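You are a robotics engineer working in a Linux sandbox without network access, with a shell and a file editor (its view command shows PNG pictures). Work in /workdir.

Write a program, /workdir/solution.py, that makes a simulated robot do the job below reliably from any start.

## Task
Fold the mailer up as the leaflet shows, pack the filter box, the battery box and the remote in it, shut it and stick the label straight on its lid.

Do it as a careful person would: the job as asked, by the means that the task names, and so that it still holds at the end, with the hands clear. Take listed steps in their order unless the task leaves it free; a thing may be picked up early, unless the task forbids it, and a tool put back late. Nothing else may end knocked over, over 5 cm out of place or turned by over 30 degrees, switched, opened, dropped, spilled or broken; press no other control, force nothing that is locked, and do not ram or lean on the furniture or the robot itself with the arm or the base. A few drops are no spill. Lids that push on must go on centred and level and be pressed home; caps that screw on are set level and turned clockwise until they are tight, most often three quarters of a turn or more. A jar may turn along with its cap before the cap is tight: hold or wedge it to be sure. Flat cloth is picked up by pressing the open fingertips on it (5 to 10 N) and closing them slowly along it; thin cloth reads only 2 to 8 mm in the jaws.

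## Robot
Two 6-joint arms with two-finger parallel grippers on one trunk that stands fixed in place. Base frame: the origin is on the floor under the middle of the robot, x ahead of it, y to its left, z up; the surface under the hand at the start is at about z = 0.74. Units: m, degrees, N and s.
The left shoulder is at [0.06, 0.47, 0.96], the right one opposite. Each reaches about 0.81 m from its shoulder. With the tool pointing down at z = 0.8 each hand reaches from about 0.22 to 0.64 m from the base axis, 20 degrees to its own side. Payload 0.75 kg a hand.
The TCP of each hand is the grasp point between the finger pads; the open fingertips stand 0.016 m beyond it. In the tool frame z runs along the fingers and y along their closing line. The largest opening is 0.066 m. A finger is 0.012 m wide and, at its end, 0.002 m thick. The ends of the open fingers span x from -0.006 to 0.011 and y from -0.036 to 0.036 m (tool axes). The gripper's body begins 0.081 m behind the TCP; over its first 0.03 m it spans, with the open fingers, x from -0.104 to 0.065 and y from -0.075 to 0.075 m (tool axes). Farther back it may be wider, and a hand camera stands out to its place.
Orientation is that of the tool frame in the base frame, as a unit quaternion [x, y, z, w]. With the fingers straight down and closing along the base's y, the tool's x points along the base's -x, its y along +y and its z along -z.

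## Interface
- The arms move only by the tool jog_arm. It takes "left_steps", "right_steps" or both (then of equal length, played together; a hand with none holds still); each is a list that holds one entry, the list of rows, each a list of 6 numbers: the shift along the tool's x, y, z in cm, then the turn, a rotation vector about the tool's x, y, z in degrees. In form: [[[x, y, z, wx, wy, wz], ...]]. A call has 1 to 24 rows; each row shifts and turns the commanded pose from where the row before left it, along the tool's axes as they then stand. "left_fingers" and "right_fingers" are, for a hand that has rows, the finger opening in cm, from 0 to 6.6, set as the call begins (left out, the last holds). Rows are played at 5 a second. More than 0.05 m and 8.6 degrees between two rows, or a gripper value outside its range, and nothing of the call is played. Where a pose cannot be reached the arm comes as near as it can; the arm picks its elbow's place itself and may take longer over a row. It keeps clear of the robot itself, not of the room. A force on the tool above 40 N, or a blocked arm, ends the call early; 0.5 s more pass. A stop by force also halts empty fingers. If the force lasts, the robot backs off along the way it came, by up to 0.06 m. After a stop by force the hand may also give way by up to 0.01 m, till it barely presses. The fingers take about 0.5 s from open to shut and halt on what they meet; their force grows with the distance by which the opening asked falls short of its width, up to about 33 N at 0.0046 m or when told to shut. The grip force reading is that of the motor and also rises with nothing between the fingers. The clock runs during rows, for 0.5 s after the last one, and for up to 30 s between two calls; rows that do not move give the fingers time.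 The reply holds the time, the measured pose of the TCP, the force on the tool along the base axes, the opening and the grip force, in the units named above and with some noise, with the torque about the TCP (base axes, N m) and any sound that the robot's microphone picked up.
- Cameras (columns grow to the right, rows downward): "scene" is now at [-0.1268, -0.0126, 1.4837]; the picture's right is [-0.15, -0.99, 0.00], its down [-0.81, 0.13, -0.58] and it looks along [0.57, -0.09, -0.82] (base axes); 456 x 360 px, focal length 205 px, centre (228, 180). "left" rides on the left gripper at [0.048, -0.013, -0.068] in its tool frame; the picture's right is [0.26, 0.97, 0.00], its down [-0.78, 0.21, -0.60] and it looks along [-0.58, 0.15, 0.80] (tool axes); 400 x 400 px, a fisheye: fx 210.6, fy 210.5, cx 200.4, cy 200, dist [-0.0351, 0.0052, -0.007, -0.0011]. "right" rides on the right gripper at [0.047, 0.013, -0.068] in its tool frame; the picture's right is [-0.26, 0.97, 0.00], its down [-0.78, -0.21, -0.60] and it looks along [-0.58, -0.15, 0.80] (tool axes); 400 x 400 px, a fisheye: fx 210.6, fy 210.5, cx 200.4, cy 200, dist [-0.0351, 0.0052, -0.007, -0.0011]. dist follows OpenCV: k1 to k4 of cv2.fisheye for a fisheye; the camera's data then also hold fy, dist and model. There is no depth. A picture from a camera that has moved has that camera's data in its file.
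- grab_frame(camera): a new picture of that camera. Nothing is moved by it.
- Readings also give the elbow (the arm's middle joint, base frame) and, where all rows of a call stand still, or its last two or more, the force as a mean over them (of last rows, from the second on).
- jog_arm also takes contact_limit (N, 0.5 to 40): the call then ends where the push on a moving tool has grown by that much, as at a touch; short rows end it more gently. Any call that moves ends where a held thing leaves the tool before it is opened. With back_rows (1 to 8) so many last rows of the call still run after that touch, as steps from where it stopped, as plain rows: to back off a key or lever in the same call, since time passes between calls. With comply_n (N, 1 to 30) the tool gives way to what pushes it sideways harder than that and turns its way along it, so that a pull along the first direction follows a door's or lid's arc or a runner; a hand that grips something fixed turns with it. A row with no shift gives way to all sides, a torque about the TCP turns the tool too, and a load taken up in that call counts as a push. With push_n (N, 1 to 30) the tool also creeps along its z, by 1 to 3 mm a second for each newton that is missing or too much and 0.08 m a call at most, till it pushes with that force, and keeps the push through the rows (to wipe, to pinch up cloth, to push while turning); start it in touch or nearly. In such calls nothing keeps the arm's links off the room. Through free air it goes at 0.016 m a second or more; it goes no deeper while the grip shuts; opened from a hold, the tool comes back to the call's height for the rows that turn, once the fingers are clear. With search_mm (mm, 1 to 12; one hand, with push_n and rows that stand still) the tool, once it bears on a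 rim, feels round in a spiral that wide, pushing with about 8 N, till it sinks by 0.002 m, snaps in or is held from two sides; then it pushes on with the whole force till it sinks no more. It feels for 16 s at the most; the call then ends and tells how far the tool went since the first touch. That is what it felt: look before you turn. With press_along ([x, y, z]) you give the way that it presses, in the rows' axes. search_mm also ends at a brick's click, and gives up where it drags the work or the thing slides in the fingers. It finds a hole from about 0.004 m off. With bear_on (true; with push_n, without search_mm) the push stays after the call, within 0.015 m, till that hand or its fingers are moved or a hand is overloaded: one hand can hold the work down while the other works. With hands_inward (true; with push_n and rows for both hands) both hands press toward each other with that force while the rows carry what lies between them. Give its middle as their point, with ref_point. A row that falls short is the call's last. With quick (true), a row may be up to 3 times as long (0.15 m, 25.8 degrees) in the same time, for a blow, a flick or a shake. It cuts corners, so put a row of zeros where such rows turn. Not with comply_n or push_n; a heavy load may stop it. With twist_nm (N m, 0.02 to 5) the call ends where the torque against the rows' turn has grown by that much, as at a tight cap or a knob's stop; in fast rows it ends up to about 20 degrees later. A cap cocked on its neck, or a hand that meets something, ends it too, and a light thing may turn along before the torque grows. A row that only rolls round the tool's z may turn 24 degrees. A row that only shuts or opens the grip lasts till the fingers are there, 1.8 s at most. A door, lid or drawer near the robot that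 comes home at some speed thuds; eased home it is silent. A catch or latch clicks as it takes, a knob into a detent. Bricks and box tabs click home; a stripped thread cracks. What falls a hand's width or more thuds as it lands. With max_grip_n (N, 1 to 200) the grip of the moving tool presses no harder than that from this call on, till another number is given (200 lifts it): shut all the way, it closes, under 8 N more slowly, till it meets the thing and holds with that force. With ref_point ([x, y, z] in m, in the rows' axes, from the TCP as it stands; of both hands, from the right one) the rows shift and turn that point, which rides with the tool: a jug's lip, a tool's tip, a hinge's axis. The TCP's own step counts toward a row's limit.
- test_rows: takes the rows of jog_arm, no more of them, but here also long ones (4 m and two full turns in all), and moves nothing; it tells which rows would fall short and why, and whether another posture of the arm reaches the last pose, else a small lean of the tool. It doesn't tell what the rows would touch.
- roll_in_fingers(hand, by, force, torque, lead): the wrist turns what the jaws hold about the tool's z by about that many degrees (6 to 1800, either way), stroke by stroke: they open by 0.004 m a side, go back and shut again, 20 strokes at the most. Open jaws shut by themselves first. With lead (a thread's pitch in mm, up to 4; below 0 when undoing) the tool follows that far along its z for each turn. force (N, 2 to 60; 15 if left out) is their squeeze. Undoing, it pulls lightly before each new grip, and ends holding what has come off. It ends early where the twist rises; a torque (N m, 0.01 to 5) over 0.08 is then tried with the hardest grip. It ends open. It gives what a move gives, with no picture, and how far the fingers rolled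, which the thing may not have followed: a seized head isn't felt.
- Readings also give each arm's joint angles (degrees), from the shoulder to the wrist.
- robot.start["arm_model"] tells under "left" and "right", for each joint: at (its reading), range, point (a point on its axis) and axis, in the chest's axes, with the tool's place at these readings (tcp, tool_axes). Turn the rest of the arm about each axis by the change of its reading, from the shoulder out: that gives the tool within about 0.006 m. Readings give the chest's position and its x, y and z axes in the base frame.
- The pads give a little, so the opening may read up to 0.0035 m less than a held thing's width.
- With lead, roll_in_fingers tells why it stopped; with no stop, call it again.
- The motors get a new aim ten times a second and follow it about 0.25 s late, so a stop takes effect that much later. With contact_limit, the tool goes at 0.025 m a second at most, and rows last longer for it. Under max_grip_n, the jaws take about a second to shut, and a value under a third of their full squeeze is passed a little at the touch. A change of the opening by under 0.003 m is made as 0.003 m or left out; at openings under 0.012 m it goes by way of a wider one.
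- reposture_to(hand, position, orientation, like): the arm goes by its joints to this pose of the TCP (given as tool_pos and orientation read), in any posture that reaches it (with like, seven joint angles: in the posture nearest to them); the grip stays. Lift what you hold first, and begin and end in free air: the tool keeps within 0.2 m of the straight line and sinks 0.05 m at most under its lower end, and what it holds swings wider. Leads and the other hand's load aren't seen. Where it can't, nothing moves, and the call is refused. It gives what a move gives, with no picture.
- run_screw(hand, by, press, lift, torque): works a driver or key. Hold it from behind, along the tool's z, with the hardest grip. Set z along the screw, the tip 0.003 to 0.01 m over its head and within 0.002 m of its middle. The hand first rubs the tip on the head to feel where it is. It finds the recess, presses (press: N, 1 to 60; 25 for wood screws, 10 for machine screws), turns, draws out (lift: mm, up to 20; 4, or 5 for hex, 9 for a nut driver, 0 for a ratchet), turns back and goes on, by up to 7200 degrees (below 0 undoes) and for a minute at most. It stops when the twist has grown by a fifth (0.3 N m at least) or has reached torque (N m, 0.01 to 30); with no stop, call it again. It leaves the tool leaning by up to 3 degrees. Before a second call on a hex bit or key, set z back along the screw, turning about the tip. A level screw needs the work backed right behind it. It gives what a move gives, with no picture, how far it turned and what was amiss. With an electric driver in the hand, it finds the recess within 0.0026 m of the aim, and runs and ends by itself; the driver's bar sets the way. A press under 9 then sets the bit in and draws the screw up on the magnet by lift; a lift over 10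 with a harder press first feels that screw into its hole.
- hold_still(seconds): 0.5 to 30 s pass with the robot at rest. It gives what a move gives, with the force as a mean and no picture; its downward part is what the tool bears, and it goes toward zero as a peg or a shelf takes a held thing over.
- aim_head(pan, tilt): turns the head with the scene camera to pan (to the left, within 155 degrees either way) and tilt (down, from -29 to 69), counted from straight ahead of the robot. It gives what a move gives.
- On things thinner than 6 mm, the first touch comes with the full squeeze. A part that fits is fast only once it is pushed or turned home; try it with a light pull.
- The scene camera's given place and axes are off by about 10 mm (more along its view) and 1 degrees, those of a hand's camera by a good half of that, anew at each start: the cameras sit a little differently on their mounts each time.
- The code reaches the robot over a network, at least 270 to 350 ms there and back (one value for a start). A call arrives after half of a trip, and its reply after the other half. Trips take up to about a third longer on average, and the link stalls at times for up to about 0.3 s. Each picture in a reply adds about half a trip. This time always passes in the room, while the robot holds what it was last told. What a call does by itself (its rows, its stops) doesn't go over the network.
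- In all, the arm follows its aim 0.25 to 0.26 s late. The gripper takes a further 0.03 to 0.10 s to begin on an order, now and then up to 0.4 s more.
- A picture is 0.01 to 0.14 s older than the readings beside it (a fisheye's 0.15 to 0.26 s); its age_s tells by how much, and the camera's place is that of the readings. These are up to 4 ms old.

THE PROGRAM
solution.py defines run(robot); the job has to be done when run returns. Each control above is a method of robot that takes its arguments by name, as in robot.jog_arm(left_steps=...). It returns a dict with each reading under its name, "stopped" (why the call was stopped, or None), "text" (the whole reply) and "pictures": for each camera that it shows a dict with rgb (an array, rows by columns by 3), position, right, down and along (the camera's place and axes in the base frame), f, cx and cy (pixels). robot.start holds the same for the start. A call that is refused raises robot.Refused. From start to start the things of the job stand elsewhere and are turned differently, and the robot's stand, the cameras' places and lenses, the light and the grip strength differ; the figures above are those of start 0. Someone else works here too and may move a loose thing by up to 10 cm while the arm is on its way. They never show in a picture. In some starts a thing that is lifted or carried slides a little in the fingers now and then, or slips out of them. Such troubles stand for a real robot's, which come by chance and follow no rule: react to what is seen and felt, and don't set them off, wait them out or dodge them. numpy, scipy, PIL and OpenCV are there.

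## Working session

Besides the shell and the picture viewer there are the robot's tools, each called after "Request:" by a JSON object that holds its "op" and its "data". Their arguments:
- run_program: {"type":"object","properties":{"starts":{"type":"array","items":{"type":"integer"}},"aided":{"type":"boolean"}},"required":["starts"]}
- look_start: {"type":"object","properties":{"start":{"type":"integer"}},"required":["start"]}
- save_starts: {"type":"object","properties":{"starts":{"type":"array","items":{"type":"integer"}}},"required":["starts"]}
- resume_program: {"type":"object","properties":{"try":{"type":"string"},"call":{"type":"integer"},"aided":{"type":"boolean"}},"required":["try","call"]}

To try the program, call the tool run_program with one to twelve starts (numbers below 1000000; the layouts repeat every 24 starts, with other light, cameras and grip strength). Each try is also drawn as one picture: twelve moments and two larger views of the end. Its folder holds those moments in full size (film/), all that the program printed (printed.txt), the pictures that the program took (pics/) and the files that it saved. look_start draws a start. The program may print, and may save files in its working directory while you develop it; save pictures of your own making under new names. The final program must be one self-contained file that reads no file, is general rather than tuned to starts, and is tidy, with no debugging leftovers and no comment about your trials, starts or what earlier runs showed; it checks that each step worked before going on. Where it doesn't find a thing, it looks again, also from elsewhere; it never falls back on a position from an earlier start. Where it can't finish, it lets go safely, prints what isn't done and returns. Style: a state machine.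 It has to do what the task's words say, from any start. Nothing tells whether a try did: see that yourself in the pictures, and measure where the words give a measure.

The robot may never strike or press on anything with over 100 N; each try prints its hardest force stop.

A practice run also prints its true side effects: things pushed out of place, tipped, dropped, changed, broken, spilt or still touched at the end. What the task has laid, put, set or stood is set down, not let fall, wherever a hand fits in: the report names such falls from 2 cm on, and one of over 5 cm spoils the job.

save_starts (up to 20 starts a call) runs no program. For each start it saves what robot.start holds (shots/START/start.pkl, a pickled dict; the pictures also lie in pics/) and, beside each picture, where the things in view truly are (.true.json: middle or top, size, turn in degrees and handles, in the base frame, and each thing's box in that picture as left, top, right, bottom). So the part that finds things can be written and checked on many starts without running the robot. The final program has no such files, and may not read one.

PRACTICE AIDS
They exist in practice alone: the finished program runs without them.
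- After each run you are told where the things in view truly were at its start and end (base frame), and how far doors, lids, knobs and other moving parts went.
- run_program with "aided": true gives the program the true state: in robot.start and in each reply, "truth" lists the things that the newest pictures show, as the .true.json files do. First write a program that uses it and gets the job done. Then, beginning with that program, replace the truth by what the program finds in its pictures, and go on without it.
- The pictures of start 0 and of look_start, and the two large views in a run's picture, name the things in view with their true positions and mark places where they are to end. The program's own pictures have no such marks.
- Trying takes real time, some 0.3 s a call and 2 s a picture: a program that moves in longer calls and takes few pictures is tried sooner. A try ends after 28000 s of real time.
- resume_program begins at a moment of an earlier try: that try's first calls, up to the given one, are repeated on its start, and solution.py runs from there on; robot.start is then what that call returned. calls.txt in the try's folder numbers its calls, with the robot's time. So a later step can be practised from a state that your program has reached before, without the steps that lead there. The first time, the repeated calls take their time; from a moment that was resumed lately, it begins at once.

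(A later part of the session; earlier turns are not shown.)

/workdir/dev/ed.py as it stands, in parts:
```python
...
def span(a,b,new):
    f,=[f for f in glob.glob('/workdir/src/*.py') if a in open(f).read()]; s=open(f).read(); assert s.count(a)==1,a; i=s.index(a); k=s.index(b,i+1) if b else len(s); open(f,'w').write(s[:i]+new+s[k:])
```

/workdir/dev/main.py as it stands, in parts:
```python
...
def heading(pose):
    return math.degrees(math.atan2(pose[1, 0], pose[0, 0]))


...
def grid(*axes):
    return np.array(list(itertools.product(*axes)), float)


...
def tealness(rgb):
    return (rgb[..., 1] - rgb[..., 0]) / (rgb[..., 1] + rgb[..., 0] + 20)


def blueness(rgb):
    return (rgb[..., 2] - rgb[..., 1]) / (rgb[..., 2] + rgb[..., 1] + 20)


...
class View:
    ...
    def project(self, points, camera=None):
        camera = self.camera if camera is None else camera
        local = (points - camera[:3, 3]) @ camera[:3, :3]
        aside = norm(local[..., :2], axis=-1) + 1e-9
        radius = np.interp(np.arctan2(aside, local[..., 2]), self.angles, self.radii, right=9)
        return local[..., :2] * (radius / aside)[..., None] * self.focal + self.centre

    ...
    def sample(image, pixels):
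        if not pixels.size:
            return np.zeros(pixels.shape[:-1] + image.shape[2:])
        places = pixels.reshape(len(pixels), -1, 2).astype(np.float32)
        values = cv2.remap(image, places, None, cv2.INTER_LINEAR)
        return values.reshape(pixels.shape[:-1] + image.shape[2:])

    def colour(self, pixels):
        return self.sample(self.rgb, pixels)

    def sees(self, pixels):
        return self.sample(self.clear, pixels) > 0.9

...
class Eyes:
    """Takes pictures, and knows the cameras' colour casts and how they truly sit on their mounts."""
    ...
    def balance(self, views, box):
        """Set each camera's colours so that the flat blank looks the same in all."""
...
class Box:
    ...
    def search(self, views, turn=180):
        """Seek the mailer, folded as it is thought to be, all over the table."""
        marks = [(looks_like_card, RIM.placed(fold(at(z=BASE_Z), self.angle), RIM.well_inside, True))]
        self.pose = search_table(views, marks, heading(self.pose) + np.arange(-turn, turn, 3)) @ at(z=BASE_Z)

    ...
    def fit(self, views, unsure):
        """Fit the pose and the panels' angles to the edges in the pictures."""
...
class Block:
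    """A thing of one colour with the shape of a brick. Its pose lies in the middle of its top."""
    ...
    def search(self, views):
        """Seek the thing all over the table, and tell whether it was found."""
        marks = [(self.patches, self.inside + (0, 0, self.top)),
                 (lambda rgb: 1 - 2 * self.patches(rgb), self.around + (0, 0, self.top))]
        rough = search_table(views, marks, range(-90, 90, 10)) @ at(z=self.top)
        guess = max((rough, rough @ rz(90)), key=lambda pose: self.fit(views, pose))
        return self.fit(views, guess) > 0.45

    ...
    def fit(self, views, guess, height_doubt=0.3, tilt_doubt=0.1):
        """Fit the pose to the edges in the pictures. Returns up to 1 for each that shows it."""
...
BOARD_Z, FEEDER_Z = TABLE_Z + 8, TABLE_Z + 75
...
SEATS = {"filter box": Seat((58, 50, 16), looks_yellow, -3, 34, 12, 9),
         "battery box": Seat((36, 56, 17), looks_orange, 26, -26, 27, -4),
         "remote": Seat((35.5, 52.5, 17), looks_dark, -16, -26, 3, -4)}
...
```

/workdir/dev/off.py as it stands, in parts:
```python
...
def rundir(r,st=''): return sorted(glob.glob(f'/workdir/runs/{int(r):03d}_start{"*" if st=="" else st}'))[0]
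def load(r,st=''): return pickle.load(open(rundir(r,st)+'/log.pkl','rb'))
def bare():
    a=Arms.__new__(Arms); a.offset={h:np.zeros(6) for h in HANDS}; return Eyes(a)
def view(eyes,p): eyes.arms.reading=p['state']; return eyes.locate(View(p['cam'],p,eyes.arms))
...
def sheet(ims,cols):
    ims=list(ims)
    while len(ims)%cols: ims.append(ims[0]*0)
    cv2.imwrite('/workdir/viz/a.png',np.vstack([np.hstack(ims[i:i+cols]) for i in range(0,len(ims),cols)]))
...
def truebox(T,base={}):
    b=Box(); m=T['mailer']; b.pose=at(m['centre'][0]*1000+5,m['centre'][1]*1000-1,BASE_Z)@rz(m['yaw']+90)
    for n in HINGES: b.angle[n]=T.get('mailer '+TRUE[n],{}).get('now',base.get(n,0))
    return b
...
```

```bash
cd /workdir && cat >> dev/off.py <<'E'
def balanced(r,st):
    L=load(r,st); e=bare(); e.arms.offset,e.mount=pickle.load(open(rundir(r,st)+'/cal.pkl','rb'))[:2]
    V=[view(e,p) for p in L[:18]]; T={}
    for p in L[:18]: T.update(p['truth'])
    e.balance(V,truebox(T)); return L,e
def alllogs(*runs): return [(r,int(d.split('start')[1].split('/')[0])) for r in runs for d in sorted(glob.glob(f'/workdir/runs/{r:03d}_start*/log.pkl'))]
E
dev/py <<'E'
rows=[]
for r,st in alllogs(67,74,76):
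    try: L,e=balanced(r,st)
    except Exception as x: print(r,st,x); continue
    out={}
    for p in L:
        if p['cam']!='left' or not p['tag'].count('pick_up'): continue
        v=view(e,p)
        for n in SEATS:
            t=p['truth'].get(n)
            if not t: continue
            c=1000*np.array(t['centre'])+(0,0,8)
            if c[2]<762: continue
            px=v.project(c+grid(range(-12,13,4),range(-12,13,4),(0,)))
            if v.sees(px).all():
                out.setdefault(n,[]).append(np.r_[np.median(v.sample(v.raw,px),0),np.median(v.colour(px),0)])
    o=f"{r} {st:2d} g{e.gains['left']}"
    for n in list(SEATS)[:2]:
        if n in out:
            a=np.array(out[n]); t=tealness(a[:,3:]); b=blueness(a[:,3:]); o+=f" |{n[:3]} R{a[:,0].min():.0f}-{a[:,0].max():.0f} G{a[:,1].max():.0f} t{t.min():.2f}..{t.max():.2f} b{b.min():.2f}..{b.max():.2f}"
            rows+= [(n,*x) for x in a]
    print(o)
pickle.dump(rows,open('/workdir/viz/rows.pkl','wb'))
E
```

```text
67  0 g[0.87 0.91 0.9 ]
67  1 g[1.02 1.08 1.05] |fil R195-205 G169 t-0.07..-0.06 b-0.52..-0.42 |bat R181-207 G120 t-0.23..-0.22 b-0.32..-0.28
67 10 g[1.2  1.16 1.17] |fil R152-184 G160 t-0.08..-0.08 b-0.53..-0.47 |bat R136-179 G108 t-0.26..-0.24 b-0.31..-0.28
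67 12 g[1.11 1.1  1.06] |fil R171-211 G187 t-0.07..-0.06 b-0.51..-0.44 |bat R163-202 G127 t-0.24..-0.22 b-0.31..-0.25
67 13 g[1.06 1.07 1.09] |fil R147-222 G190 t-0.08..-0.07 b-0.50..-0.47 |bat R138-206 G123 t-0.25..-0.23 b-0.34..-0.27
67 14 g[1.   1.04 1.11]
67 17 g[0.97 0.97 0.98] |fil R193-216 G187 t-0.07..-0.07 b-0.51..-0.46 |bat R163-208 G125 t-0.24..-0.23 b-0.30..-0.27
67 18 g[1.16 1.06 0.98] |fil R176-200 G187 t-0.08..-0.07 b-0.49..-0.45 |bat R149-176 G116 t-0.25..-0.23 b-0.30..-0.25
67  2 g[0.83 0.82 0.77] |fil R197-236 G213 t-0.07..-0.04 b-0.48..-0.41 |bat R188-226 G146 t-0.23..-0.18 b-0.28..-0.24
67 21 g[0.96 0.93 0.91] |fil R212-233 G209 t-0.07..-0.06 b-0.51..-0.44 |bat R168-223 G142 t-0.23..-0.22 b-0.30..-0.25
67  6 g[0.98 0.99 1.01] |fil R174-203 G175 t-0.07..-0.06 b-0.49..-0.45 |bat R168-188 G120 t-0.21..-0.17 b-0.30..-0.26
67  8 g[0.88 0.88 0.88]
74 11 g[1.05 1.06 1.02] |fil R178-213 G184 t-0.07..-0.06 b-0.50..-0.45 |bat R174-207 G122 t-0.24..-0.23 b-0.34..-0.29
74 15 g[0.99 1.01 1.03] |fil R170-225 G194 t-0.08..-0.06 b-0.49..-0.41 |bat R163-223 G135 t-0.23..-0.22 b-0.30..-0.28
74 16 g[1.22 1.16 1.18] |fil R168-176 G156 t-0.09..-0.08 b-0.52..-0.44 |bat R146-177 G108 t-0.25..-0.25 b-0.31..-0.29
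74 19 g[1.11 1.06 1.02] |fil R146-194 G176 t-0.08..-0.07 b-0.47..-0.44 |bat R159-191 G120 t-0.23..-0.22 b-0.31..-0.25
74 20 g[0.97 0.97 0.97] |fil R165-229 G200 t-0.07..-0.06 b-0.50..-0.44 |bat R157-223 G136 t-0.24..-0.23 b-0.30..-0.28
74 22 g[0.76 0.81 0.86] |fil R213-248 G215 t-0.06..-0.04 b-0.46..-0.43 |bat R184-249 G154 t-0.24..-0.19 b-0.31..-0.27
74 23 g[0.77 0.78 0.78] |fil R192-249 G227 t-0.06..-0.04 b-0.48..-0.44 |bat R162-244 G161 t-0.23..-0.19 b-0.32..-0.25
74  3 g[0.77 0.82 0.85] |fil R230-242 G208 t-0.06..-0.03 b-0.49..-0.40 |bat R196-233 G156 t-0.19..-0.15 b-0.29..-0.26
74  4 g[1.13 1.09 1.08]
74  5 g[1.01 1.08 1.15]
74  7 g[1.01 1.04 1.03] |fil R168-200 G170 t-0.08..-0.07 b-0.50..-0.45 |bat R167-206 G119 t-0.24..-0.24 b-0.30..-0.27
74  9 g[0.96 0.95 0.9 ] |fil R204-227 G200 t-0.07..-0.06 b-0.49..-0.45 |bat R174-222 G137 t-0.24..-0.22 b-0.31..-0.26
76 24 g[1.   1.02 1.03] |fil R164-223 G189 t-0.07..-0.07 b-0.49..-0.46 |bat R141-210 G124 t-0.26..-0.24 b-0.31..-0.30
76 25 g[1.14 1.09 1.06] |fil R174-195 G175 t-0.08..-0.07 b-0.53..-0.43 |bat R154-199 G124 t-0.25..-0.24 b-0.30..-0.28
76 26 g[1.19 1.17 1.19] |fil R144-179 G153 t-0.09..-0.08 b-0.49..-0.45 |bat R141-168 G102 t-0.25..-0.23 b-0.30..-0.25
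76 30 g[1.26 1.12 1.  ] |fil R151-187 G177 t-0.08..-0.08 b-0.49..-0.44 |bat R136-153 G110 t-0.22..-0.20 b-0.27..-0.25
76 32 g[1.03 1.03 1.01] |fil R154-192 G167 t-0.07..-0.06 b-0.50..-0.46 |bat R145-174 G105 t-0.25..-0.23 b-0.30..-0.29
76 34 g[0.97 0.95 0.95] |fil R207-225 G196 t-0.08..-0.07 b-0.51..-0.45 |bat R186-231 G143 t-0.25..-0.22 b-0.31..-0.28
76 36 g[1.04 1.11 1.16] |fil R172-204 G166 t-0.07..-0.06 b-0.52..-0.46 |bat R160-199 G115 t-0.24..-0.22 b-0.33..-0.27
76 37 g[0.98 1.01 1.  ]
76 38 g[0.96 0.96 1.01]
76 41 g[1.11 1.12 1.19] |fil R167-223 G187 t-0.08..-0.07 b-0.52..-0.47 |bat R165-215 G126 t-0.26..-0.24 b-0.31..-0.28
76 42 g[1.   1.03 1.  ] |fil R187-206 G176 t-0.06..-0.06 b-0.49..-0.45 |bat R172-204 G123 t-0.24..-0.22 b-0.30..-0.27
76 45 g[1.06 1.03 1.06] |fil R198-215 G193 t-0.07..-0.07 b-0.50..-0.44 |bat R172-203 G131 t-0.23..-0.21 b-0.30..-0.24
```

```bash
cd /workdir && dev/py <<'E'
for st in (51,52,53,61,62,64,69,70):
    o=f'{st}'
    for c in Eyes.CAMERAS:
        fs=sorted(glob.glob(f'/workdir/runs/078_start{st}/pics/*_{c}.png')); g=[]
        for f in fs:
            im=cv2.imread(f)[...,::-1].astype(float); m=(tealness(im)>0.24)&(im[...,1]>50)
            if m.sum()>800: g.append(np.median(im[m],0))
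        g=np.array(g); o+=f' {c} first{np.median(g[:7],0).round()} G{g[:,1].min():.0f}-{g[:,1].max():.0f}'
    print(o)
for c in Eyes.CAMERAS:
    g=[]
    for d in sorted(glob.glob('/workdir/shots/*')):
        im=cv2.imread(f'{d}/pics/000_{c}.png')[...,::-1].astype(float); m=(tealness(im)>0.03)&(tealness(im)<0.2)&(im[...,1]>90)&(blueness(im)>0.01)
        g.append(int(np.median(im[m],0)[0]))
    print(c,sorted(g))
E
```

```text
51 scene first[ 52. 106. 104.] G55-111 left first[47. 97. 93.] G54-108 right first[ 53. 106. 105.] G53-118
52 scene first[ 52. 110. 110.] G58-113 left first[ 96. 193. 189.] G68-199 right first[ 59. 126. 128.] G56-140
53 scene first[46. 95. 90.] G55-99 left first[43. 88. 85.] G55-101 right first[ 49. 104. 104.] G54-112
61 scene first[ 57. 115. 110.] G61-121 left first[ 55. 110. 104.] G57-126 right first[ 55. 113. 106.] G53-122
62 scene first[ 49.  97. 100.] G61-102 left first[ 41.  93. 100.] G54-101 right first[ 50. 109. 117.] G53-120
64 scene first[ 67. 131. 130.] G60-134 left first[ 53. 103. 100.] G54-116 right first[ 66. 131. 131.] G53-137
69 scene first[ 50. 104. 109.] G60-108 left first[ 55. 109. 106.] G55-112 right first[ 49. 104. 108.] G54-119
70 scene first[ 55. 116. 116.] G55-120 left first[ 62. 129. 128.] G56-139 right first[ 54. 113. 109.] G53-117
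scene [93, 97, 99, 103, 104, 104, 105, 106, 106, 107, 107, 107, 108, 109, 109, 109, 111, 111, 111, 111, 112, 113, 113, 113, 113, 113, 114, 116, 117, 118, 118, 119, 119, 120, 121, 125, 125, 127, 130, 131, 133, 140, 141, 151]
left [90, 94, 102, 104, 106, 108, 108, 110, 113, 113, 114, 114, 114, 116, 116, 117, 117, 117, 118, 118, 118, 119, 119, 120, 121, 121, 122, 122, 122, 124, 125, 126, 126, 133, 134, 137, 138, 140, 140, 148, 148, 152, 154, 165]
right [89, 90, 90, 90, 91, 92, 92, 93, 93, 93, 93, 94, 95, 95, 95, 95, 97, 98, 98, 100, 100, 100, 101, 102, 102, 103, 103, 104, 104, 104, 106, 107, 107, 109, 110, 110, 111, 115, 118, 120, 124, 125, 125, 128]
```

Request:
{"op": "save_starts", "data": {"starts": [5000,5001,5002,5003,5004,5005,5006,5007,5008,5009,5010,5011,5012,5013,5014,5015,5016,5017,5018,5019]}}

```text
shots/5000: start.pkl, pics/000_scene.true.json, pics/000_right.true.json, pics/000_left.true.json
shots/5001: start.pkl, pics/000_scene.true.json, pics/000_right.true.json, pics/000_left.true.json
shots/5002: start.pkl, pics/000_scene.true.json, pics/000_right.true.json, pics/000_left.true.json
shots/5003: start.pkl, pics/000_scene.true.json, pics/000_right.true.json, pics/000_left.true.json
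shots/5004: start.pkl, pics/000_scene.true.json, pics/000_right.true.json, pics/000_left.true.json
shots/5005: start.pkl, pics/000_scene.true.json, pics/000_right.true.json, pics/000_left.true.json
shots/5006: start.pkl, pics/000_scene.true.json, pics/000_right.true.json, pics/000_left.true.json
shots/5007: start.pkl, pics/000_scene.true.json, pics/000_right.true.json, pics/000_left.true.json
shots/5008: start.pkl, pics/000_scene.true.json, pics/000_right.true.json, pics/000_left.true.json
shots/5009: start.pkl, pics/000_scene.true.json, pics/000_right.true.json, pics/000_left.true.json
shots/5010: start.pkl, pics/000_scene.true.json, pics/000_right.true.json, pics/000_left.true.json
shots/5011: start.pkl, pics/000_scene.true.json, pics/000_right.true.json, pics/000_left.true.json
shots/5012: start.pkl, pics/000_scene.true.json, pics/000_right.true.json, pics/000_left.true.json
shots/5013: start.pkl, pics/000_scene.true.json, pics/000_right.true.json, pics/000_left.true.json
shots/5014: start.pkl, pics/000_scene.true.json, pics/000_right.true.json, pics/000_left.true.json
shots/5015: start.pkl, pics/000_scene.true.json, pics/000_right.true.json, pics/000_left.true.json
shots/5016: start.pkl, pics/000_scene.true.json, pics/000_right.true.json, pics/000_left.true.json
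shots/5017: start.pkl, pics/000_scene.true.json, pics/000_right.true.json, pics/000_left.true.json
shots/5018: start.pkl, pics/000_scene.true.json, pics/000_right.true.json, pics/000_left.true.json
shots/5019: start.pkl, pics/000_scene.true.json, pics/000_right.true.json, pics/000_left.true.json
```

Request:
{"op": "save_starts", "data": {"starts": [5020,5021,5022,5023,5024,5025,5026,5027,5028,5029,5030,5031,5032,5033,5034,5035,5036,5037,5038,52]}}

```text
shots/5020: start.pkl, pics/000_scene.true.json, pics/000_right.true.json, pics/000_left.true.json
shots/5021: start.pkl, pics/000_scene.true.json, pics/000_right.true.json, pics/000_left.true.json
shots/5022: start.pkl, pics/000_scene.true.json, pics/000_right.true.json, pics/000_left.true.json
shots/5023: start.pkl, pics/000_scene.true.json, pics/000_right.true.json, pics/000_left.true.json
shots/5024: start.pkl, pics/000_scene.true.json, pics/000_right.true.json, pics/000_left.true.json
shots/5025: start.pkl, pics/000_scene.true.json, pics/000_right.true.json, pics/000_left.true.json
shots/5026: start.pkl, pics/000_scene.true.json, pics/000_right.true.json, pics/000_left.true.json
shots/5027: start.pkl, pics/000_scene.true.json, pics/000_right.true.json, pics/000_left.true.json
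shots/5028: start.pkl, pics/000_scene.true.json, pics/000_right.true.json, pics/000_left.true.json
shots/5029: start.pkl, pics/000_scene.true.json, pics/000_right.true.json, pics/000_left.true.json
shots/5030: start.pkl, pics/000_scene.true.json, pics/000_right.true.json, pics/000_left.true.json
shots/5031: start.pkl, pics/000_scene.true.json, pics/000_right.true.json, pics/000_left.true.json
shots/5032: start.pkl, pics/000_scene.true.json, pics/000_right.true.json, pics/000_left.true.json
shots/5033: start.pkl, pics/000_scene.true.json, pics/000_right.true.json, pics/000_left.true.json
shots/5034: start.pkl, pics/000_scene.true.json, pics/000_right.true.json, pics/000_left.true.json
shots/5035: start.pkl, pics/000_scene.true.json, pics/000_right.true.json, pics/000_left.true.json
shots/5036: start.pkl, pics/000_scene.true.json, pics/000_right.true.json, pics/000_left.true.json
shots/5037: start.pkl, pics/000_scene.true.json, pics/000_right.true.json, pics/000_left.true.json
shots/5038: start.pkl, pics/000_scene.true.json, pics/000_right.true.json, pics/000_left.true.json
shots/52: start.pkl, pics/000_scene.true.json, pics/000_right.true.json, pics/000_left.true.json
```

Request:
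{"op": "save_starts", "data": {"starts": [5040,5041,5042,5043,5044,5045,5046,5047,5048,5049,5050,5051,5052,5053,5054,5055,5056,5057,5058,5059]}}

```text
shots/5040: start.pkl, pics/000_scene.true.json, pics/000_right.true.json, pics/000_left.true.json
shots/5041: start.pkl, pics/000_scene.true.json, pics/000_right.true.json, pics/000_left.true.json
shots/5042: start.pkl, pics/000_scene.true.json, pics/000_right.true.json, pics/000_left.true.json
shots/5043: start.pkl, pics/000_scene.true.json, pics/000_right.true.json, pics/000_left.true.json
shots/5044: start.pkl, pics/000_scene.true.json, pics/000_right.true.json, pics/000_left.true.json
shots/5045: start.pkl, pics/000_scene.true.json, pics/000_right.true.json, pics/000_left.true.json
shots/5046: start.pkl, pics/000_scene.true.json, pics/000_right.true.json, pics/000_left.true.json
shots/5047: start.pkl, pics/000_scene.true.json, pics/000_right.true.json, pics/000_left.true.json
shots/5048: start.pkl, pics/000_scene.true.json, pics/000_right.true.json, pics/000_left.true.json
shots/5049: start.pkl, pics/000_scene.true.json, pics/000_right.true.json, pics/000_left.true.json
shots/5050: start.pkl, pics/000_scene.true.json, pics/000_right.true.json, pics/000_left.true.json
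shots/5051: start.pkl, pics/000_scene.true.json, pics/000_right.true.json, pics/000_left.true.json
shots/5052: start.pkl, pics/000_scene.true.json, pics/000_right.true.json, pics/000_left.true.json
shots/5053: start.pkl, pics/000_scene.true.json, pics/000_right.true.json, pics/000_left.true.json
shots/5054: start.pkl, pics/000_scene.true.json, pics/000_right.true.json, pics/000_left.true.json
shots/5055: start.pkl, pics/000_scene.true.json, pics/000_right.true.json, pics/000_left.true.json
shots/5056: start.pkl, pics/000_scene.true.json, pics/000_right.true.json, pics/000_left.true.json
shots/5057: start.pkl, pics/000_scene.true.json, pics/000_right.true.json, pics/000_left.true.json
shots/5058: start.pkl, pics/000_scene.true.json, pics/000_right.true.json, pics/000_left.true.json
shots/5059: start.pkl, pics/000_scene.true.json, pics/000_right.true.json, pics/000_left.true.json
```

```bash
cd /workdir; dev/py <<'E'
allg=[]
for c in Eyes.CAMERAS:
    g=[]
    for d in sorted(glob.glob('/workdir/shots/*')):
        im=cv2.imread(f'{d}/pics/000_{c}.png')[...,::-1].astype(float); m=(tealness(im)>0.03)&(tealness(im)<0.2)&(im[...,1]>60)&(blueness(im)>0.01)
        gr=im.mean(-1); sharp=np.percentile(abs(cv2.Laplacian(gr,cv2.CV_64F)),99.5)/np.median(gr[m])
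        g.append((np.median(im[m],0)[1],int(d.split('/')[-1]),sharp,np.median(abs(cv2.Laplacian(gr,cv2.CV_64F))[m]),tealness(np.median(im[m],0)),blueness(np.median(im[m],0))))
    g=np.array(g)
    for k,n in ((0,'G'),(2,'sharp'),(3,'grain'),(4,'t'),(5,'b')):
        s=g[np.argsort(g[:,k])]; print(c,n,'med',np.median(g[:,k]).round(2),' '.join(f'{int(a[1])}:{a[k]:.2f}' for a in np.vstack([s[:4],s[-4:]])))
E
```

```text
scene G med 130.0 21:83.00 5022:97.00 5058:98.00 5023:100.00 0:164.00 3:164.00 2:177.00 5045:178.00
scene sharp med 1.47 13:0.74 15:0.74 113:0.74 5048:0.77 5038:2.59 5058:2.78 5041:2.81 21:3.91
scene grain med 3.0 5028:1.67 5003:1.67 5021:1.67 101:2.00 5027:5.67 5009:5.67 5032:6.00 5008:6.00
scene t med 0.09 5048:0.04 21:0.05 4:0.06 5040:0.06 5024:0.12 17:0.12 5029:0.13 5045:0.16
scene b med 0.04 114:0.01 5048:0.01 5028:0.01 112:0.02 5045:0.06 9:0.07 1:0.07 5032:0.07
left G med 145.0 102:84.00 5000:111.00 10:118.00 5024:120.00 5045:183.00 23:190.00 22:191.00 52:236.00
left sharp med 0.59 10:0.24 8:0.24 5043:0.24 5021:0.24 5047:1.49 19:1.64 117:1.67 102:3.76
left grain med 2.33 5021:1.33 22:1.33 8:1.33 5004:1.67 5044:5.00 1:5.00 5025:5.00 5047:5.00
left t med 0.09 5007:0.04 102:0.05 5048:0.06 5055:0.07 104:0.12 5035:0.13 5042:0.13 18:0.13
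left b med 0.05 5007:0.01 112:0.01 14:0.02 5:0.02 5024:0.07 5032:0.07 2:0.07 119:0.07
right G med 123.0 5005:86.00 5027:97.00 5026:97.00 5000:98.00 2:148.00 52:148.00 15:150.00 3:155.00
right sharp med 0.6 5003:0.26 7:0.26 100:0.27 117:0.28 5028:1.42 0:1.43 18:1.44 5014:1.49
right grain med 2.5 5048:1.33 112:1.33 5000:1.67 19:1.67 5007:5.00 5058:5.00 2:5.33 5009:5.33
right t med 0.1 0:0.07 5027:0.07 5056:0.07 5057:0.07 113:0.13 5025:0.13 5032:0.13 5010:0.15
right b med 0.05 114:0.02 22:0.02 14:0.02 5028:0.02 105:0.07 9:0.07 119:0.07 5032:0.08
```

```bash
cd /workdir && dev/py <<'E'
ims=[]
for s,c in ((21,'scene'),(102,'left'),(5005,'right'),(52,'left'),(5045,'scene'),(5000,'left')):
    im=cv2.resize(cv2.imread(f'/workdir/shots/{s}/pics/000_{c}.png'),(330,330)); cv2.putText(im,f'{s} {c}',(5,18),0,0.5,(0,255,255),1); ims.append(im)
sheet(ims,3)
E
```

```text
(no output)
```

View /workdir/viz/a.png

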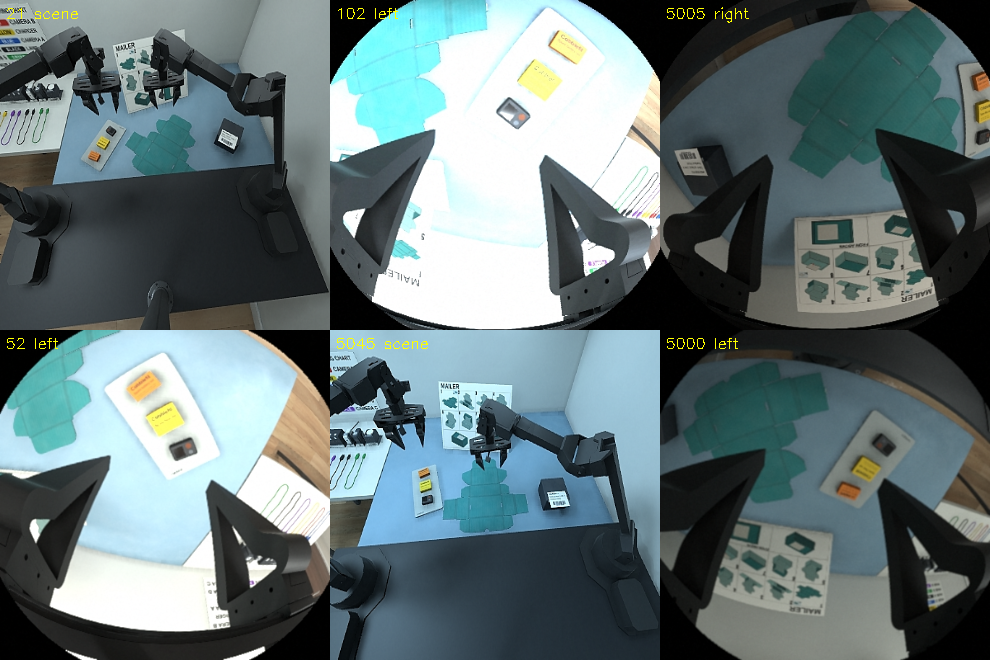

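```bash
cd /workdir && cp -r src keep/src_078 && dev/ed <<'E'
sub('''def looks_like_card(rgb):''','''def burnt_out(rgb):
    """Where the red of a picture is as bright as it gets, so that hues cannot be trusted."""
    return rgb[..., 0] > 0.97 * rgb[..., 0].max()


def looks_like_card(rgb):''')
sub('''        view.rgb = view.raw * self.gains[view.name].astype(np.float32)
''','''        gains = self.gains[view.name].astype(np.float32)
        view.rgb = np.minimum(view.raw * gains, 255 * gains.min())
''')
sub('''                return ((unlike < 0.045) & (rgb[..., 1] > 0.6 * table[1])) | (tealness(rgb) > 0.15)
''','''                lit = (rgb[..., 1] > 0.6 * table[1]) & ~burnt_out(rgb)
                return ((unlike < 0.045) & lit) | (tealness(rgb) > 0.15)
''')
span('def looks_yellow(rgb):','def relative_light','''def looks_pale_yellow(rgb):
    """How both yellow and orange look in too much light."""
    return burnt_out(rgb) & (abs(blueness(rgb) + 0.22) < 0.15)


def looks_yellow(rgb):
    return ((blueness(rgb) < -0.15) & (tealness(rgb) > 0.45 * blueness(rgb))) | looks_pale_yellow(rgb)


def looks_orange(rgb):
    return ((tealness(rgb) < -0.13) & (tealness(rgb) < 0.45 * blueness(rgb))) | looks_pale_yellow(rgb)


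''')
E
grep -n -A3 "def relative_light" dev/main.py; dev/py <<'E'
L=load(76,24)
for i,p in enumerate(L):
    if 'blocks' in p: print(i,p['cam'],p['tag'],[b[0] for b in p['blocks']])
E
```

```text
1005:def relative_light(rgb):
1006-    """The brightness of each pixel as a share of that of the light things round it."""
1007-    light = rgb.max(-1) + 1
1008-    return light / cv2.morphologyEx(light, cv2.MORPH_CLOSE, np.ones((121, 121)))
154 left pick_up/find/take ['filter box', 'filter box', 'filter box']
155 left pick_up/take ['filter box']
156 left pick_up/take ['filter box']
159 right pack/take ['filter box']
162 right pack/take ['filter box']
164 left pick_up/find/take ['battery box', 'battery box', 'battery box']
165 left pick_up/take ['battery box']
166 left pick_up/take ['battery box']
169 right pack/take ['battery box']
172 right pack/take ['battery box']
174 left pick_up/find/take ['remote', 'remote', 'remote']
175 left pick_up/take ['remote']
176 left pick_up/take ['remote']
179 right pack/take ['remote']
182 right pack/take ['remote']
220 right peel_label/find/take ['label', 'label', 'label']
221 right peel_label/take ['label']
224 right lay_label/take ['label']
227 right press_label/take ['label']
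```

```bash
cd /workdir && cat > dev/expo.py <<'E'
from off import *
import sys
def exposed(r,st,target,cams):
    L,e=balanced(r,st)
    if target:
        k={c:target/(112/e.gains[c][1]) for c in cams}
        for p in L:
            if p['cam'] in cams: p['rgb']=np.clip(np.asarray(p['rgb'])*k[p['cam']],0,255).astype(np.uint8)
        T={}
        for p in L[:18]: T.update(p['truth'])
        e.balance([view(e,p) for p in L[:18]],truebox(T))
    return L,e
def blocks(r,st,target):
    L,e=exposed(r,st,target,HANDS)
    B={n:Block(n,s.size,BOARD_Z+s.size[2],s.looks_right) for n,s in SEATS.items()}; B['label']=Block("label",(70,90,0),FEEDER_Z,looks_white)
    o=f'{r} {st} G{target}'; last=''
    for i,p in enumerate(L):
        if 'blocks' not in p: continue
        n,guess,res=p['blocks'][-1]; b=B[n]
        if n!=last: o+=' |'+n[:3]; last=n
        if 'find' in p['tag']:
            V=[view(e,q) for q in L[i-1:i+1]]; b.search(V); q=b.fit(V,b.pose)
        elif 'pick_up' in p['tag']: q=b.fit([view(e,p)],guess,3)
        elif 'peel' in p['tag']: q=b.fit([view(e,p)],guess)
        else: q=b.fit([view(e,x) for x in L[i-2:i+1]],guess,**({'tilt_doubt':3} if 'lay' in p['tag'] else {}))
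        d=norm((b.pose-res)[:2,3]); a=abs((heading(b.pose)-heading(res)+90)%180-90)
        o+=f' {100*q:.0f}'+(f'({d:.0f},{a:.0f}°)' if d>2.5 or a>4 else '')
    print(o,flush=True)
if __name__=='__main__':
    for t in eval(sys.argv[2]):
        for r,st in eval(sys.argv[1]): blocks(r,st,t)
E
cd dev; (python expo.py '[(76,24),(76,25),(76,30),(74,22),(74,3),(67,13)]' '[0,230]' > ../viz/o1.txt &  python expo.py '[(76,24),(76,25),(76,30),(74,22),(74,3),(67,13)]' '[65,190]' > ../viz/o2.txt; wait); cat ../viz/o1.txt ../viz/o2.txt
```

```text
76 24 G0 |fil 179 100 99 70 93 |bat 193 99 100 81 142 |rem 177 90 70 59 69 |lab 188 67 71 263
76 25 G0 |fil 194 99 99 80 128 |bat 194 99 100 87 100 |rem 164 84 94 34 57 |lab 189 71 72 272
76 30 G0 |fil 195 100 99 74 149 |bat 137 99 99 132 99 100 67 124 |rem 186 96 96 66(4,0°) 57 |lab 185 72 72 275
74 22 G0 |fil 184 99 99 62 107 |bat 166 99 99 72 147 |rem 172 96 75 46 63 |lab 148 68 67 252
74 3 G0 |fil 188 100 100 71 110 |bat 193 100 99 60 174 |rem 150 97 93 45 93 |lab 176 51 69 274
67 13 G0 |fil 198 99 99 67 107 |bat 195 100 99 47 148 |rem 148 84 78 28 65
76 24 G230 |fil 164 92 94 70 100 |bat 164 96 98 83 126 |rem 87 96 79 59 72 |lab 139 49 61 240
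76 25 G230 |fil 149 81 90 85 134 |bat 182 94 96 87 101 |rem 145 96 96 34 57 |lab 176 54 64 252
76 30 G230 |fil 167 97 95 76 152 |bat 133 96 96 131(3,1°) 97 96 68 127 |rem 60 96 95 64(4,0°) 64 |lab 146 49 52 239
74 22 G230 |fil 176 97 94 61 106 |bat 138 96 97 84 139 |rem 113 95 94 48 79 |lab 94 54 59 226
74 3 G230 |fil 168 93 97 67 112 |bat 178 94 97 60 174 |rem 65 96 90 44 98 |lab 164 37 60 261
67 13 G230 |fil 163 96 94 60 101 |bat 180 97 97 48 153 |rem 84 95 96 30 68
76 24 G65 |fil 182 100 99 67 102 |bat 193 99 100 81 142 |rem 172 87 70 55 68 |lab 188 67 71 263
76 25 G65 |fil 194 99 99 80 130 |bat 193 99 100 87 100 |rem 161 85 94 34 52 |lab 189 71 71 272
76 30 G65 |fil 195 100 100 74 153 |bat 137 100 99 135 99 100 68 124 |rem 186 96 96 61(4,0°) 54 |lab 185 71 72 276
74 22 G65 |fil 184 99 99 60 111 |bat 169 99 99 70 145 |rem 172 93 75 41 72 |lab 148 68 66 252
74 3 G65 |fil 188 99 100 64 114 |bat 194 100 99 60 172 |rem 150 96 88 36 94 |lab 176 51 69 275
67 13 G65 |fil 198 99 99 65 105 |bat 195 100 99 49 148 |rem 147 79 78 28 63
76 24 G190 |fil 181 97 99 69 91 |bat 188 95 99 81 142 |rem 174 97 72 59 71 |lab 168 58 68 246
76 25 G190 |fil 175 96 97 81 128 |bat 183 97 97 87 100 |rem 160 91 94 34 54 |lab 179 63 69 265
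76 30 G190 |fil 180 87 96 73 149 |bat 123 94 96 121(3,1°) 94 97 68 124 |rem 146 96 95 62(4,0°) 58 |lab 165 56 59 250
74 22 G190 |fil 179 98 98 62 105 |bat 160 98 98 79 141 |rem 179 96 83 44 67(0,4°) |lab 119 64 63 228
74 3 G190 |fil 180 98 99 69 110 |bat 183 97 99 58 174 |rem 149 96 95 45 90 |lab 172 42 65 268
67 13 G190 |fil 173 97 98 67 107 |bat 184 98 99 48 150 |rem 112 96 92 28 67
```

```bash
cd /workdir && grep -c . runs/078_start53/calls.txt; grep -n hold_still runs/078_start53/calls.txt | tr '\n' ' '; ls runs/078_start53/pics/*left.png | xargs -n1 basename | tr '\n' ' '; ls runs/078_start53
```

```text
749
103:103 262.3 s hold_still 145:145 377.4 s hold_still 178:178 438.7 s hold_still 208:208 498.5 s hold_still 225:225 534.2 s hold_still 000_left.png 004_left.png 013_left.png 017_left.png 020_left.png 022_left.png 025_left.png 028_left.png 030_left.png 060_left.png 076_left.png 082_left.png 091_left.png 103_left.png 113_left.png 121_left.png 140_left.png 146_left.png 152_left.png 156_left.png 182_left.png 187_left.png 193_left.png 197_left.png 202_left.png 214_left.png 222_left.png 228_left.png 233_left.png 244_left.png 249_left.png 262_left.png 270_left.png 276_left.png 280_left.png 285_left.png 320_left.png 326_left.png 339_left.png 345_left.png 358_left.png 364_left.png 377_left.png 382_left.png 388_left.png 393_left.png 420_left.png 426_left.png 439_left.png 445_left.png 458_left.png 464_left.png 477_left.png 482_left.png 488_left.png 492_left.png 497_left.png 524_left.png 530_left.png 543_left.png 549_left.png 562_left.png 568_left.png 581_left.png 586_left.png 592_left.png 597_left.png 623_left.png 629_left.png 642_left.png 648_left.png 661_left.png 667_left.png 680_left.png 685_left.png 691_left.png 695_left.png 700_left.png 726_left.png 732_left.png 745_left.png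 751_left.png 764_left.png 770_left.png 783_left.png calls.txt
film
film.png
pics
printed.txt
solution.py
2-- dev/kin.py (fk/ik), dev/bot.py (experiment helper), dev/show.py RUN IDX COLS SCALE -> viz/a.png
3:- leaflet: 2 front+back walls up, 3 ears in, 4 outer walls up, 5 inner walls rolled in (tab clicks), 6 wings+tuck folded, 7 lid shut (wings, tuck inside), 8 label (90x70) on lid, ~20mm right of centre
4-- wall close on the right (y<-0.6): keep the right arm away from it
5-- camera pose error = constant joint offsets (up to 5 deg on wrist joints) + mount error (up to 15mm/2deg); explains to 0.3mm (dev/armfit.py, data runs/006_*, viz/calib.pkl)
6-- blank half outline mm (x to lid,y left): (-114,12),(-114,84),(-112,86),(-110.6,107.3),(-96.4,132),(-57,132),(-52.7,131),(-52.7,151),(-48.8,151.5),(-45.5,219) sym.., lid wing (119.8,90.8),(127.3,103.2),(142.1,117.9),(159.8,130.3),(188.6,130.1),(206.9,78), tuck (215,71.7),(251.5,71.6),(263.8,66.2),(270.4,53.7)
7-- hinges: x=+-51.5, lid 114.3, tuck 213.8; y: outer 88.2, top 151.3, inner 158.1, ears 85, wings 77.3; card 3mm
8-- arm = P control w/o gravity comp: q = qcmd + sag*g -/+ w; w=[.16,.4+.1g,.28+.05g,.14,.2,.18] sag=[0,.17,.09,.5,.3,0] (g from kin.grav) -> 1mm. reposture_to syncs commanded pose exactly. tip stiffness ~1 N/mm vertical. force reading up to 30N when elbow<35deg (keep elbow>40)
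9-- robot's stand plate: x<0.185, z=0.833
--
--
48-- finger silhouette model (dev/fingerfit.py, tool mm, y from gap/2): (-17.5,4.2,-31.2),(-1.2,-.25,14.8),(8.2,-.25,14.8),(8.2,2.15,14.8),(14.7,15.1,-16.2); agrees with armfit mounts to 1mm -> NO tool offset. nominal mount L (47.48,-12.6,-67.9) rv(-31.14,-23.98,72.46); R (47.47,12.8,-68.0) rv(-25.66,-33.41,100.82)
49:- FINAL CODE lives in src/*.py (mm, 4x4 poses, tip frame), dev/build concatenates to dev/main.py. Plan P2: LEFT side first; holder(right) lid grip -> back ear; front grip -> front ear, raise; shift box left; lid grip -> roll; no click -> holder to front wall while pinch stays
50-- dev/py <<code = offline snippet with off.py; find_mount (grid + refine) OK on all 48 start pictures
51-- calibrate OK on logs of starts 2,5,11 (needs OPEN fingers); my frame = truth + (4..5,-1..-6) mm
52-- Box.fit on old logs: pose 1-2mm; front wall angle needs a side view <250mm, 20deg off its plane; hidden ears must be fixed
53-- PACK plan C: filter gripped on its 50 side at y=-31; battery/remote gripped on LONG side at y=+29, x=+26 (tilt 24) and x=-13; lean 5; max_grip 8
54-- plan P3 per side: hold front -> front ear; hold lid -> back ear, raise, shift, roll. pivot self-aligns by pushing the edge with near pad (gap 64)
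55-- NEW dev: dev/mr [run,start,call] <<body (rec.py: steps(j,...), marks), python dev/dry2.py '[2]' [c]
--
58-- run 060: pivot slipped at yield on starts 5, 8 (grip 11; tip on the table lags 4-7mm). lid grip slips in torsion when tipping up -> raise with FRONT grip (P2)
59:- run 061: pivot OK (grip 15, press 22, self-align by measured pose). front push slides the blank 8..64mm. no click at 90/69/111 (front 83) -> want front>=88 (push to 150), press down, fallback regrip
60-- run 062: closed-finger push from 19deg is edge-on -> use open near pad tool(0,12,90) following the edge
61-- latch: top angle ~ 69 + 1.45*(wall-83) (ear props it); try option C = pinch lightly high up and wipe down. lid outside is plain (logo back left); label goes to y=-10
62-- run 064 (4 starts, 22 min): front push OK on all. wipe gives only +2 deg (self-locking) -> option A: pinch 7N, holder front->lid, pinch again
63-- walls creep outward (82->79); back <75 is pushed further out by the roll -> roll with LID grip, wipe, then fallback regrip. label hangs IN LINE with fingers (+5 droop); lay it on an arc about the far edge
64-- src now has ALL steps + state machine (untested: latch A, pack, flaps, shut, label). remote screen glares white
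65-- label: wrist singular at azimuth -15 -> use -25, steepen to 75 before the roll; box yaw +15 for flaps/shut/label
```

```bash
cd /workdir && dev/py <<'E'
d='/workdir/runs/078_start53/pics/'
ims=[]
for f in ('270_left','276_left','285_left','320_left','364_left','382_left','388_left','783_left'):
    im=cv2.imread(d+f+'.png')[::-1,::-1]; im=(255*(im/255.)**0.6).astype(np.uint8); im=cv2.resize(im[110:390,60:340],(400,400),interpolation=cv2.INTER_CUBIC); cv2.putText(im,f,(5,18),0,0.5,(0,255,255),1); ims.append(im)
sheet(ims,4)
E
for r in 074 076; do for f in runs/${r}_start*/out.txt; do echo -n "$(dirname $f | cut -d/ -f2): "; awk '/== roll the left/,/== fold the right back/' $f | grep -o -E "(back|front|lt|li|lo|lbe|lfe)=[0-9]+|click|Trying" | tr '\n' ' '; echo; done; done
```

```text
074_start11: front=84 lo=50 lt=42 back=89 click front=88 lfe=90 lbe=90 lo=90 lt=82 li=98 
074_start15: front=83 lo=50 lt=40 back=88 click front=88 lfe=90 lbe=90 lo=90 lt=80 li=99 
074_start16: front=84 lo=50 lt=42 back=90 click front=88 lfe=90 lbe=90 lo=90 lt=80 li=99 
074_start19: front=84 lo=50 lt=41 back=90 click front=88 lfe=90 lbe=90 lo=90 lt=81 li=99 
074_start20: front=84 lo=50 lt=40 back=90 click front=88 lfe=90 lbe=90 lo=90 lt=80 li=99 
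074_start22: front=83 lo=50 lt=41 back=90 click front=88 lfe=90 lbe=90 lo=90 lt=79 li=100 
074_start23: front=84 lo=50 lt=42 back=89 click front=88 lfe=90 lbe=90 lo=90 lt=80 li=99 
074_start3: front=84 lo=47 lt=36 back=89 click front=88 lfe=90 lbe=90 lo=90 lt=80 li=99 
074_start4: 
074_start5: 
074_start7: front=84 lo=50 lt=41 back=90 click front=88 lfe=90 lbe=90 lo=90 lt=80 li=99 
074_start9: front=84 lo=50 lt=41 back=90 click front=88 lfe=90 lbe=90 lo=90 lt=80 li=99 
076_start24: front=83 lo=50 lt=38 back=90 click front=88 lfe=90 lbe=90 lo=90 lt=79 li=100 
076_start25: front=84 lo=50 lt=42 back=90 lfe=90 lbe=90 lo=90 lt=70 li=110 front=90 click lt=80 li=99 
076_start26: front=82 lo=50 lt=41 back=90 lfe=90 lbe=90 lo=90 lt=73 li=108 front=90 back=87 click lt=79 li=100 
076_start30: front=84 lt=43 back=90 li=17 click front=88 lfe=90 lbe=90 lo=90 lt=80 li=99 
076_start32: front=84 lt=40 back=89 click front=88 lfe=90 lbe=90 lo=90 lt=80 li=100 
076_start34: front=83 lo=50 lt=41 back=90 lfe=101 lfe=90 lbe=90 lo=90 lt=70 li=110 front=91 back=85 click back=88 lt=80 li=100 
076_start36: front=84 lo=50 lt=40 back=90 click front=88 lfe=90 lbe=90 lo=90 lt=80 li=100 
076_start37: 
076_start38: 
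076_start41: front=85 lo=50 lt=41 back=90 lfe=90 lbe=90 lo=90 lt=78 li=103 front=91 click li=100 
076_start42: front=85 lo=50 lt=41 back=89 click front=88 lfe=90 lbe=90 lo=90 lt=80 li=100 
076_start45: front=83 lo=50 lt=41 back=90 li=16 lfe=89 lbe=90 lo=90 lt=79 li=102 front=91 click 
```

View /workdir/viz/a.png

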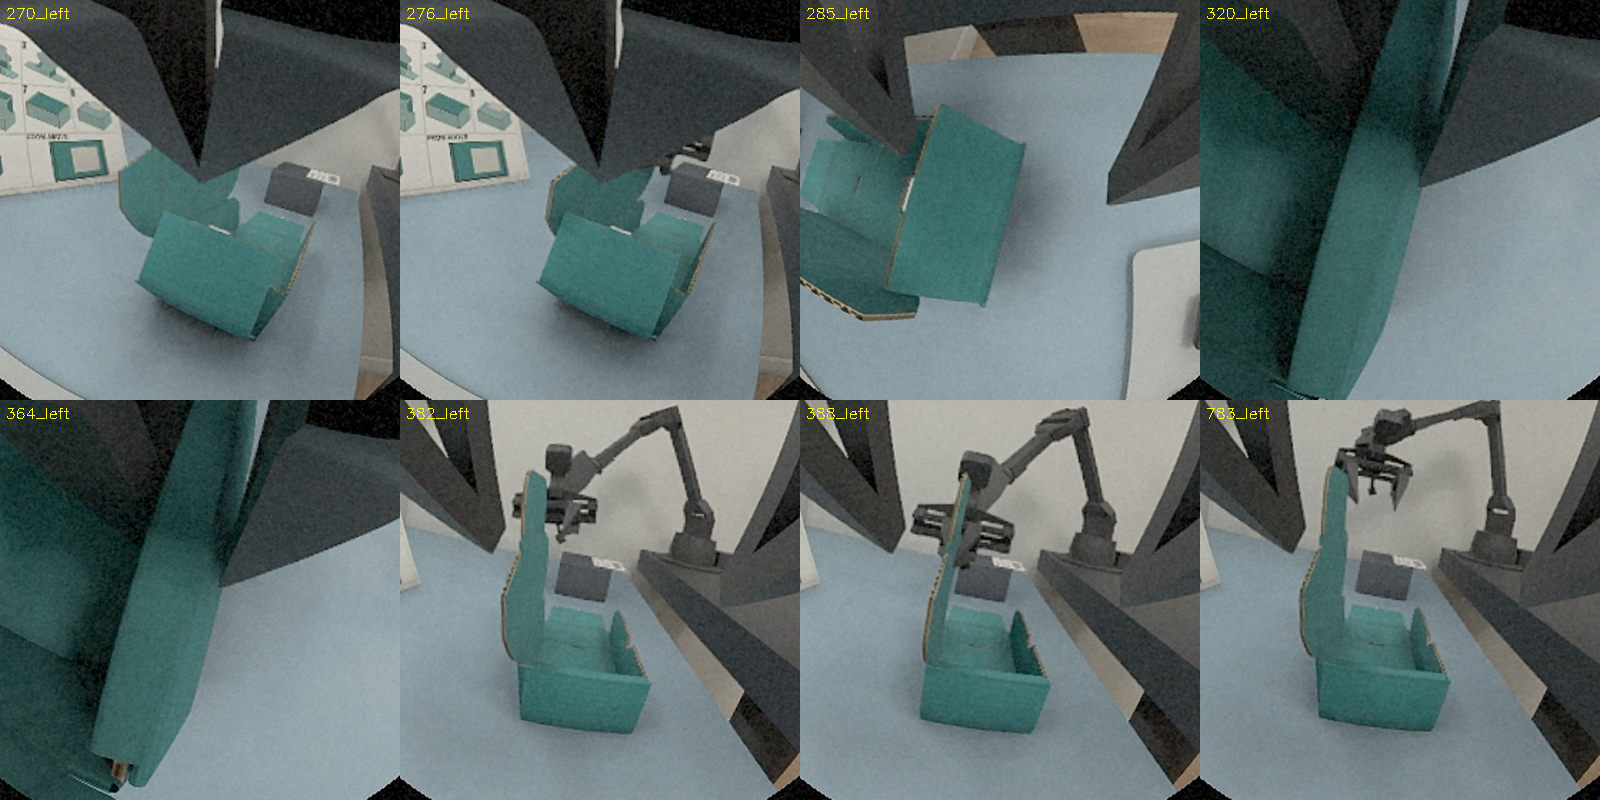

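```bash
cd /workdir; grep -h "heard" runs/07[46]_start*/out.txt | sed 's/.*heard/heard/' | sort | uniq -c; grep -h "heard" runs/07[46]_start*/out.txt | awk '{print $2}' | sort | uniq -c; sed -n 268,300p runs/078_start53/calls.txt | tr '\n' ';'; dev/py <<'E'
L=load(76,24); T=L[-1]['truth']
print(list(T)); print(T['mailer']); print(T['mailer left inner wall'])
E
```

```text
     38 heard: click
      2 heard: click stopped in row 2 (right hand): the held thing left the tool; the commanded pose is now the measured one
     36 roll_side
      2 roll_side/fingers
      2 roll_side/settle/reposture
268 609.7 s jog_arm;269 611.7 s jog_arm;270 613.3 s reposture_to;271 614.4 s reposture_to;272 615.9 s jog_arm;273 617.0 s jog_arm;274 618.7 s jog_arm;275 620.6 s jog_arm;276 623.0 s jog_arm;277 625.7 s jog_arm;278 627.6 s jog_arm;279 629.5 s jog_arm;280 632.0 s jog_arm;281 635.3 s jog_arm;282 637.4 s jog_arm;283 643.1 s jog_arm;284 648.1 s jog_arm;285 650.7 s jog_arm;286 651.1 s grab_frame;287 651.6 s grab_frame;288 652.1 s grab_frame;289 655.3 s jog_arm;290 657.0 s jog_arm;291 658.7 s jog_arm;292 659.1 s grab_frame;293 659.6 s grab_frame;294 660.1 s grab_frame;295 663.0 s jog_arm;296 665.9 s jog_arm;297 667.7 s jog_arm;298 669.6 s jog_arm;299 672.1 s jog_arm;300 675.0 s jog_arm;['mailer', 'filter box', 'mailer inside', 'battery box', 'remote', 'label', 'mailer right front ear', 'mailer right outer wall', 'mailer front wall', 'mailer right wall top', 'mailer right inner wall', 'mailer right back ear', 'mailer back wall', 'mailer left back ear', 'mailer left wall top', 'mailer left inner wall', 'mailer left lid wing', 'order board', 'mailer left outer wall', 'mailer lid', 'mailer tuck flap', 'label feeder', 'mailer left front ear', 'mailer right lid wing', 'mailer leaflet']
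{'name': 'mailer', 'centre': [0.365, 0.012, 0.742], 'size': [0.176, 0.103, 0.003], 'yaw': -75.0, 'tilt': 0, 'foot_top_z': [0.74, 0.743]}
{'name': 'mailer left inner wall', 'centre': [0.349, 0.091, 0.773], 'handles': [[0.349, 0.091, 0.75]], 'moves': 'turns', 'axis': [0.97, 0.24, 0.0], 'pivot': [0.349, 0.092, 0.804], 'now': 84.6, 'shut_open': [90.0, 0.0]}
```

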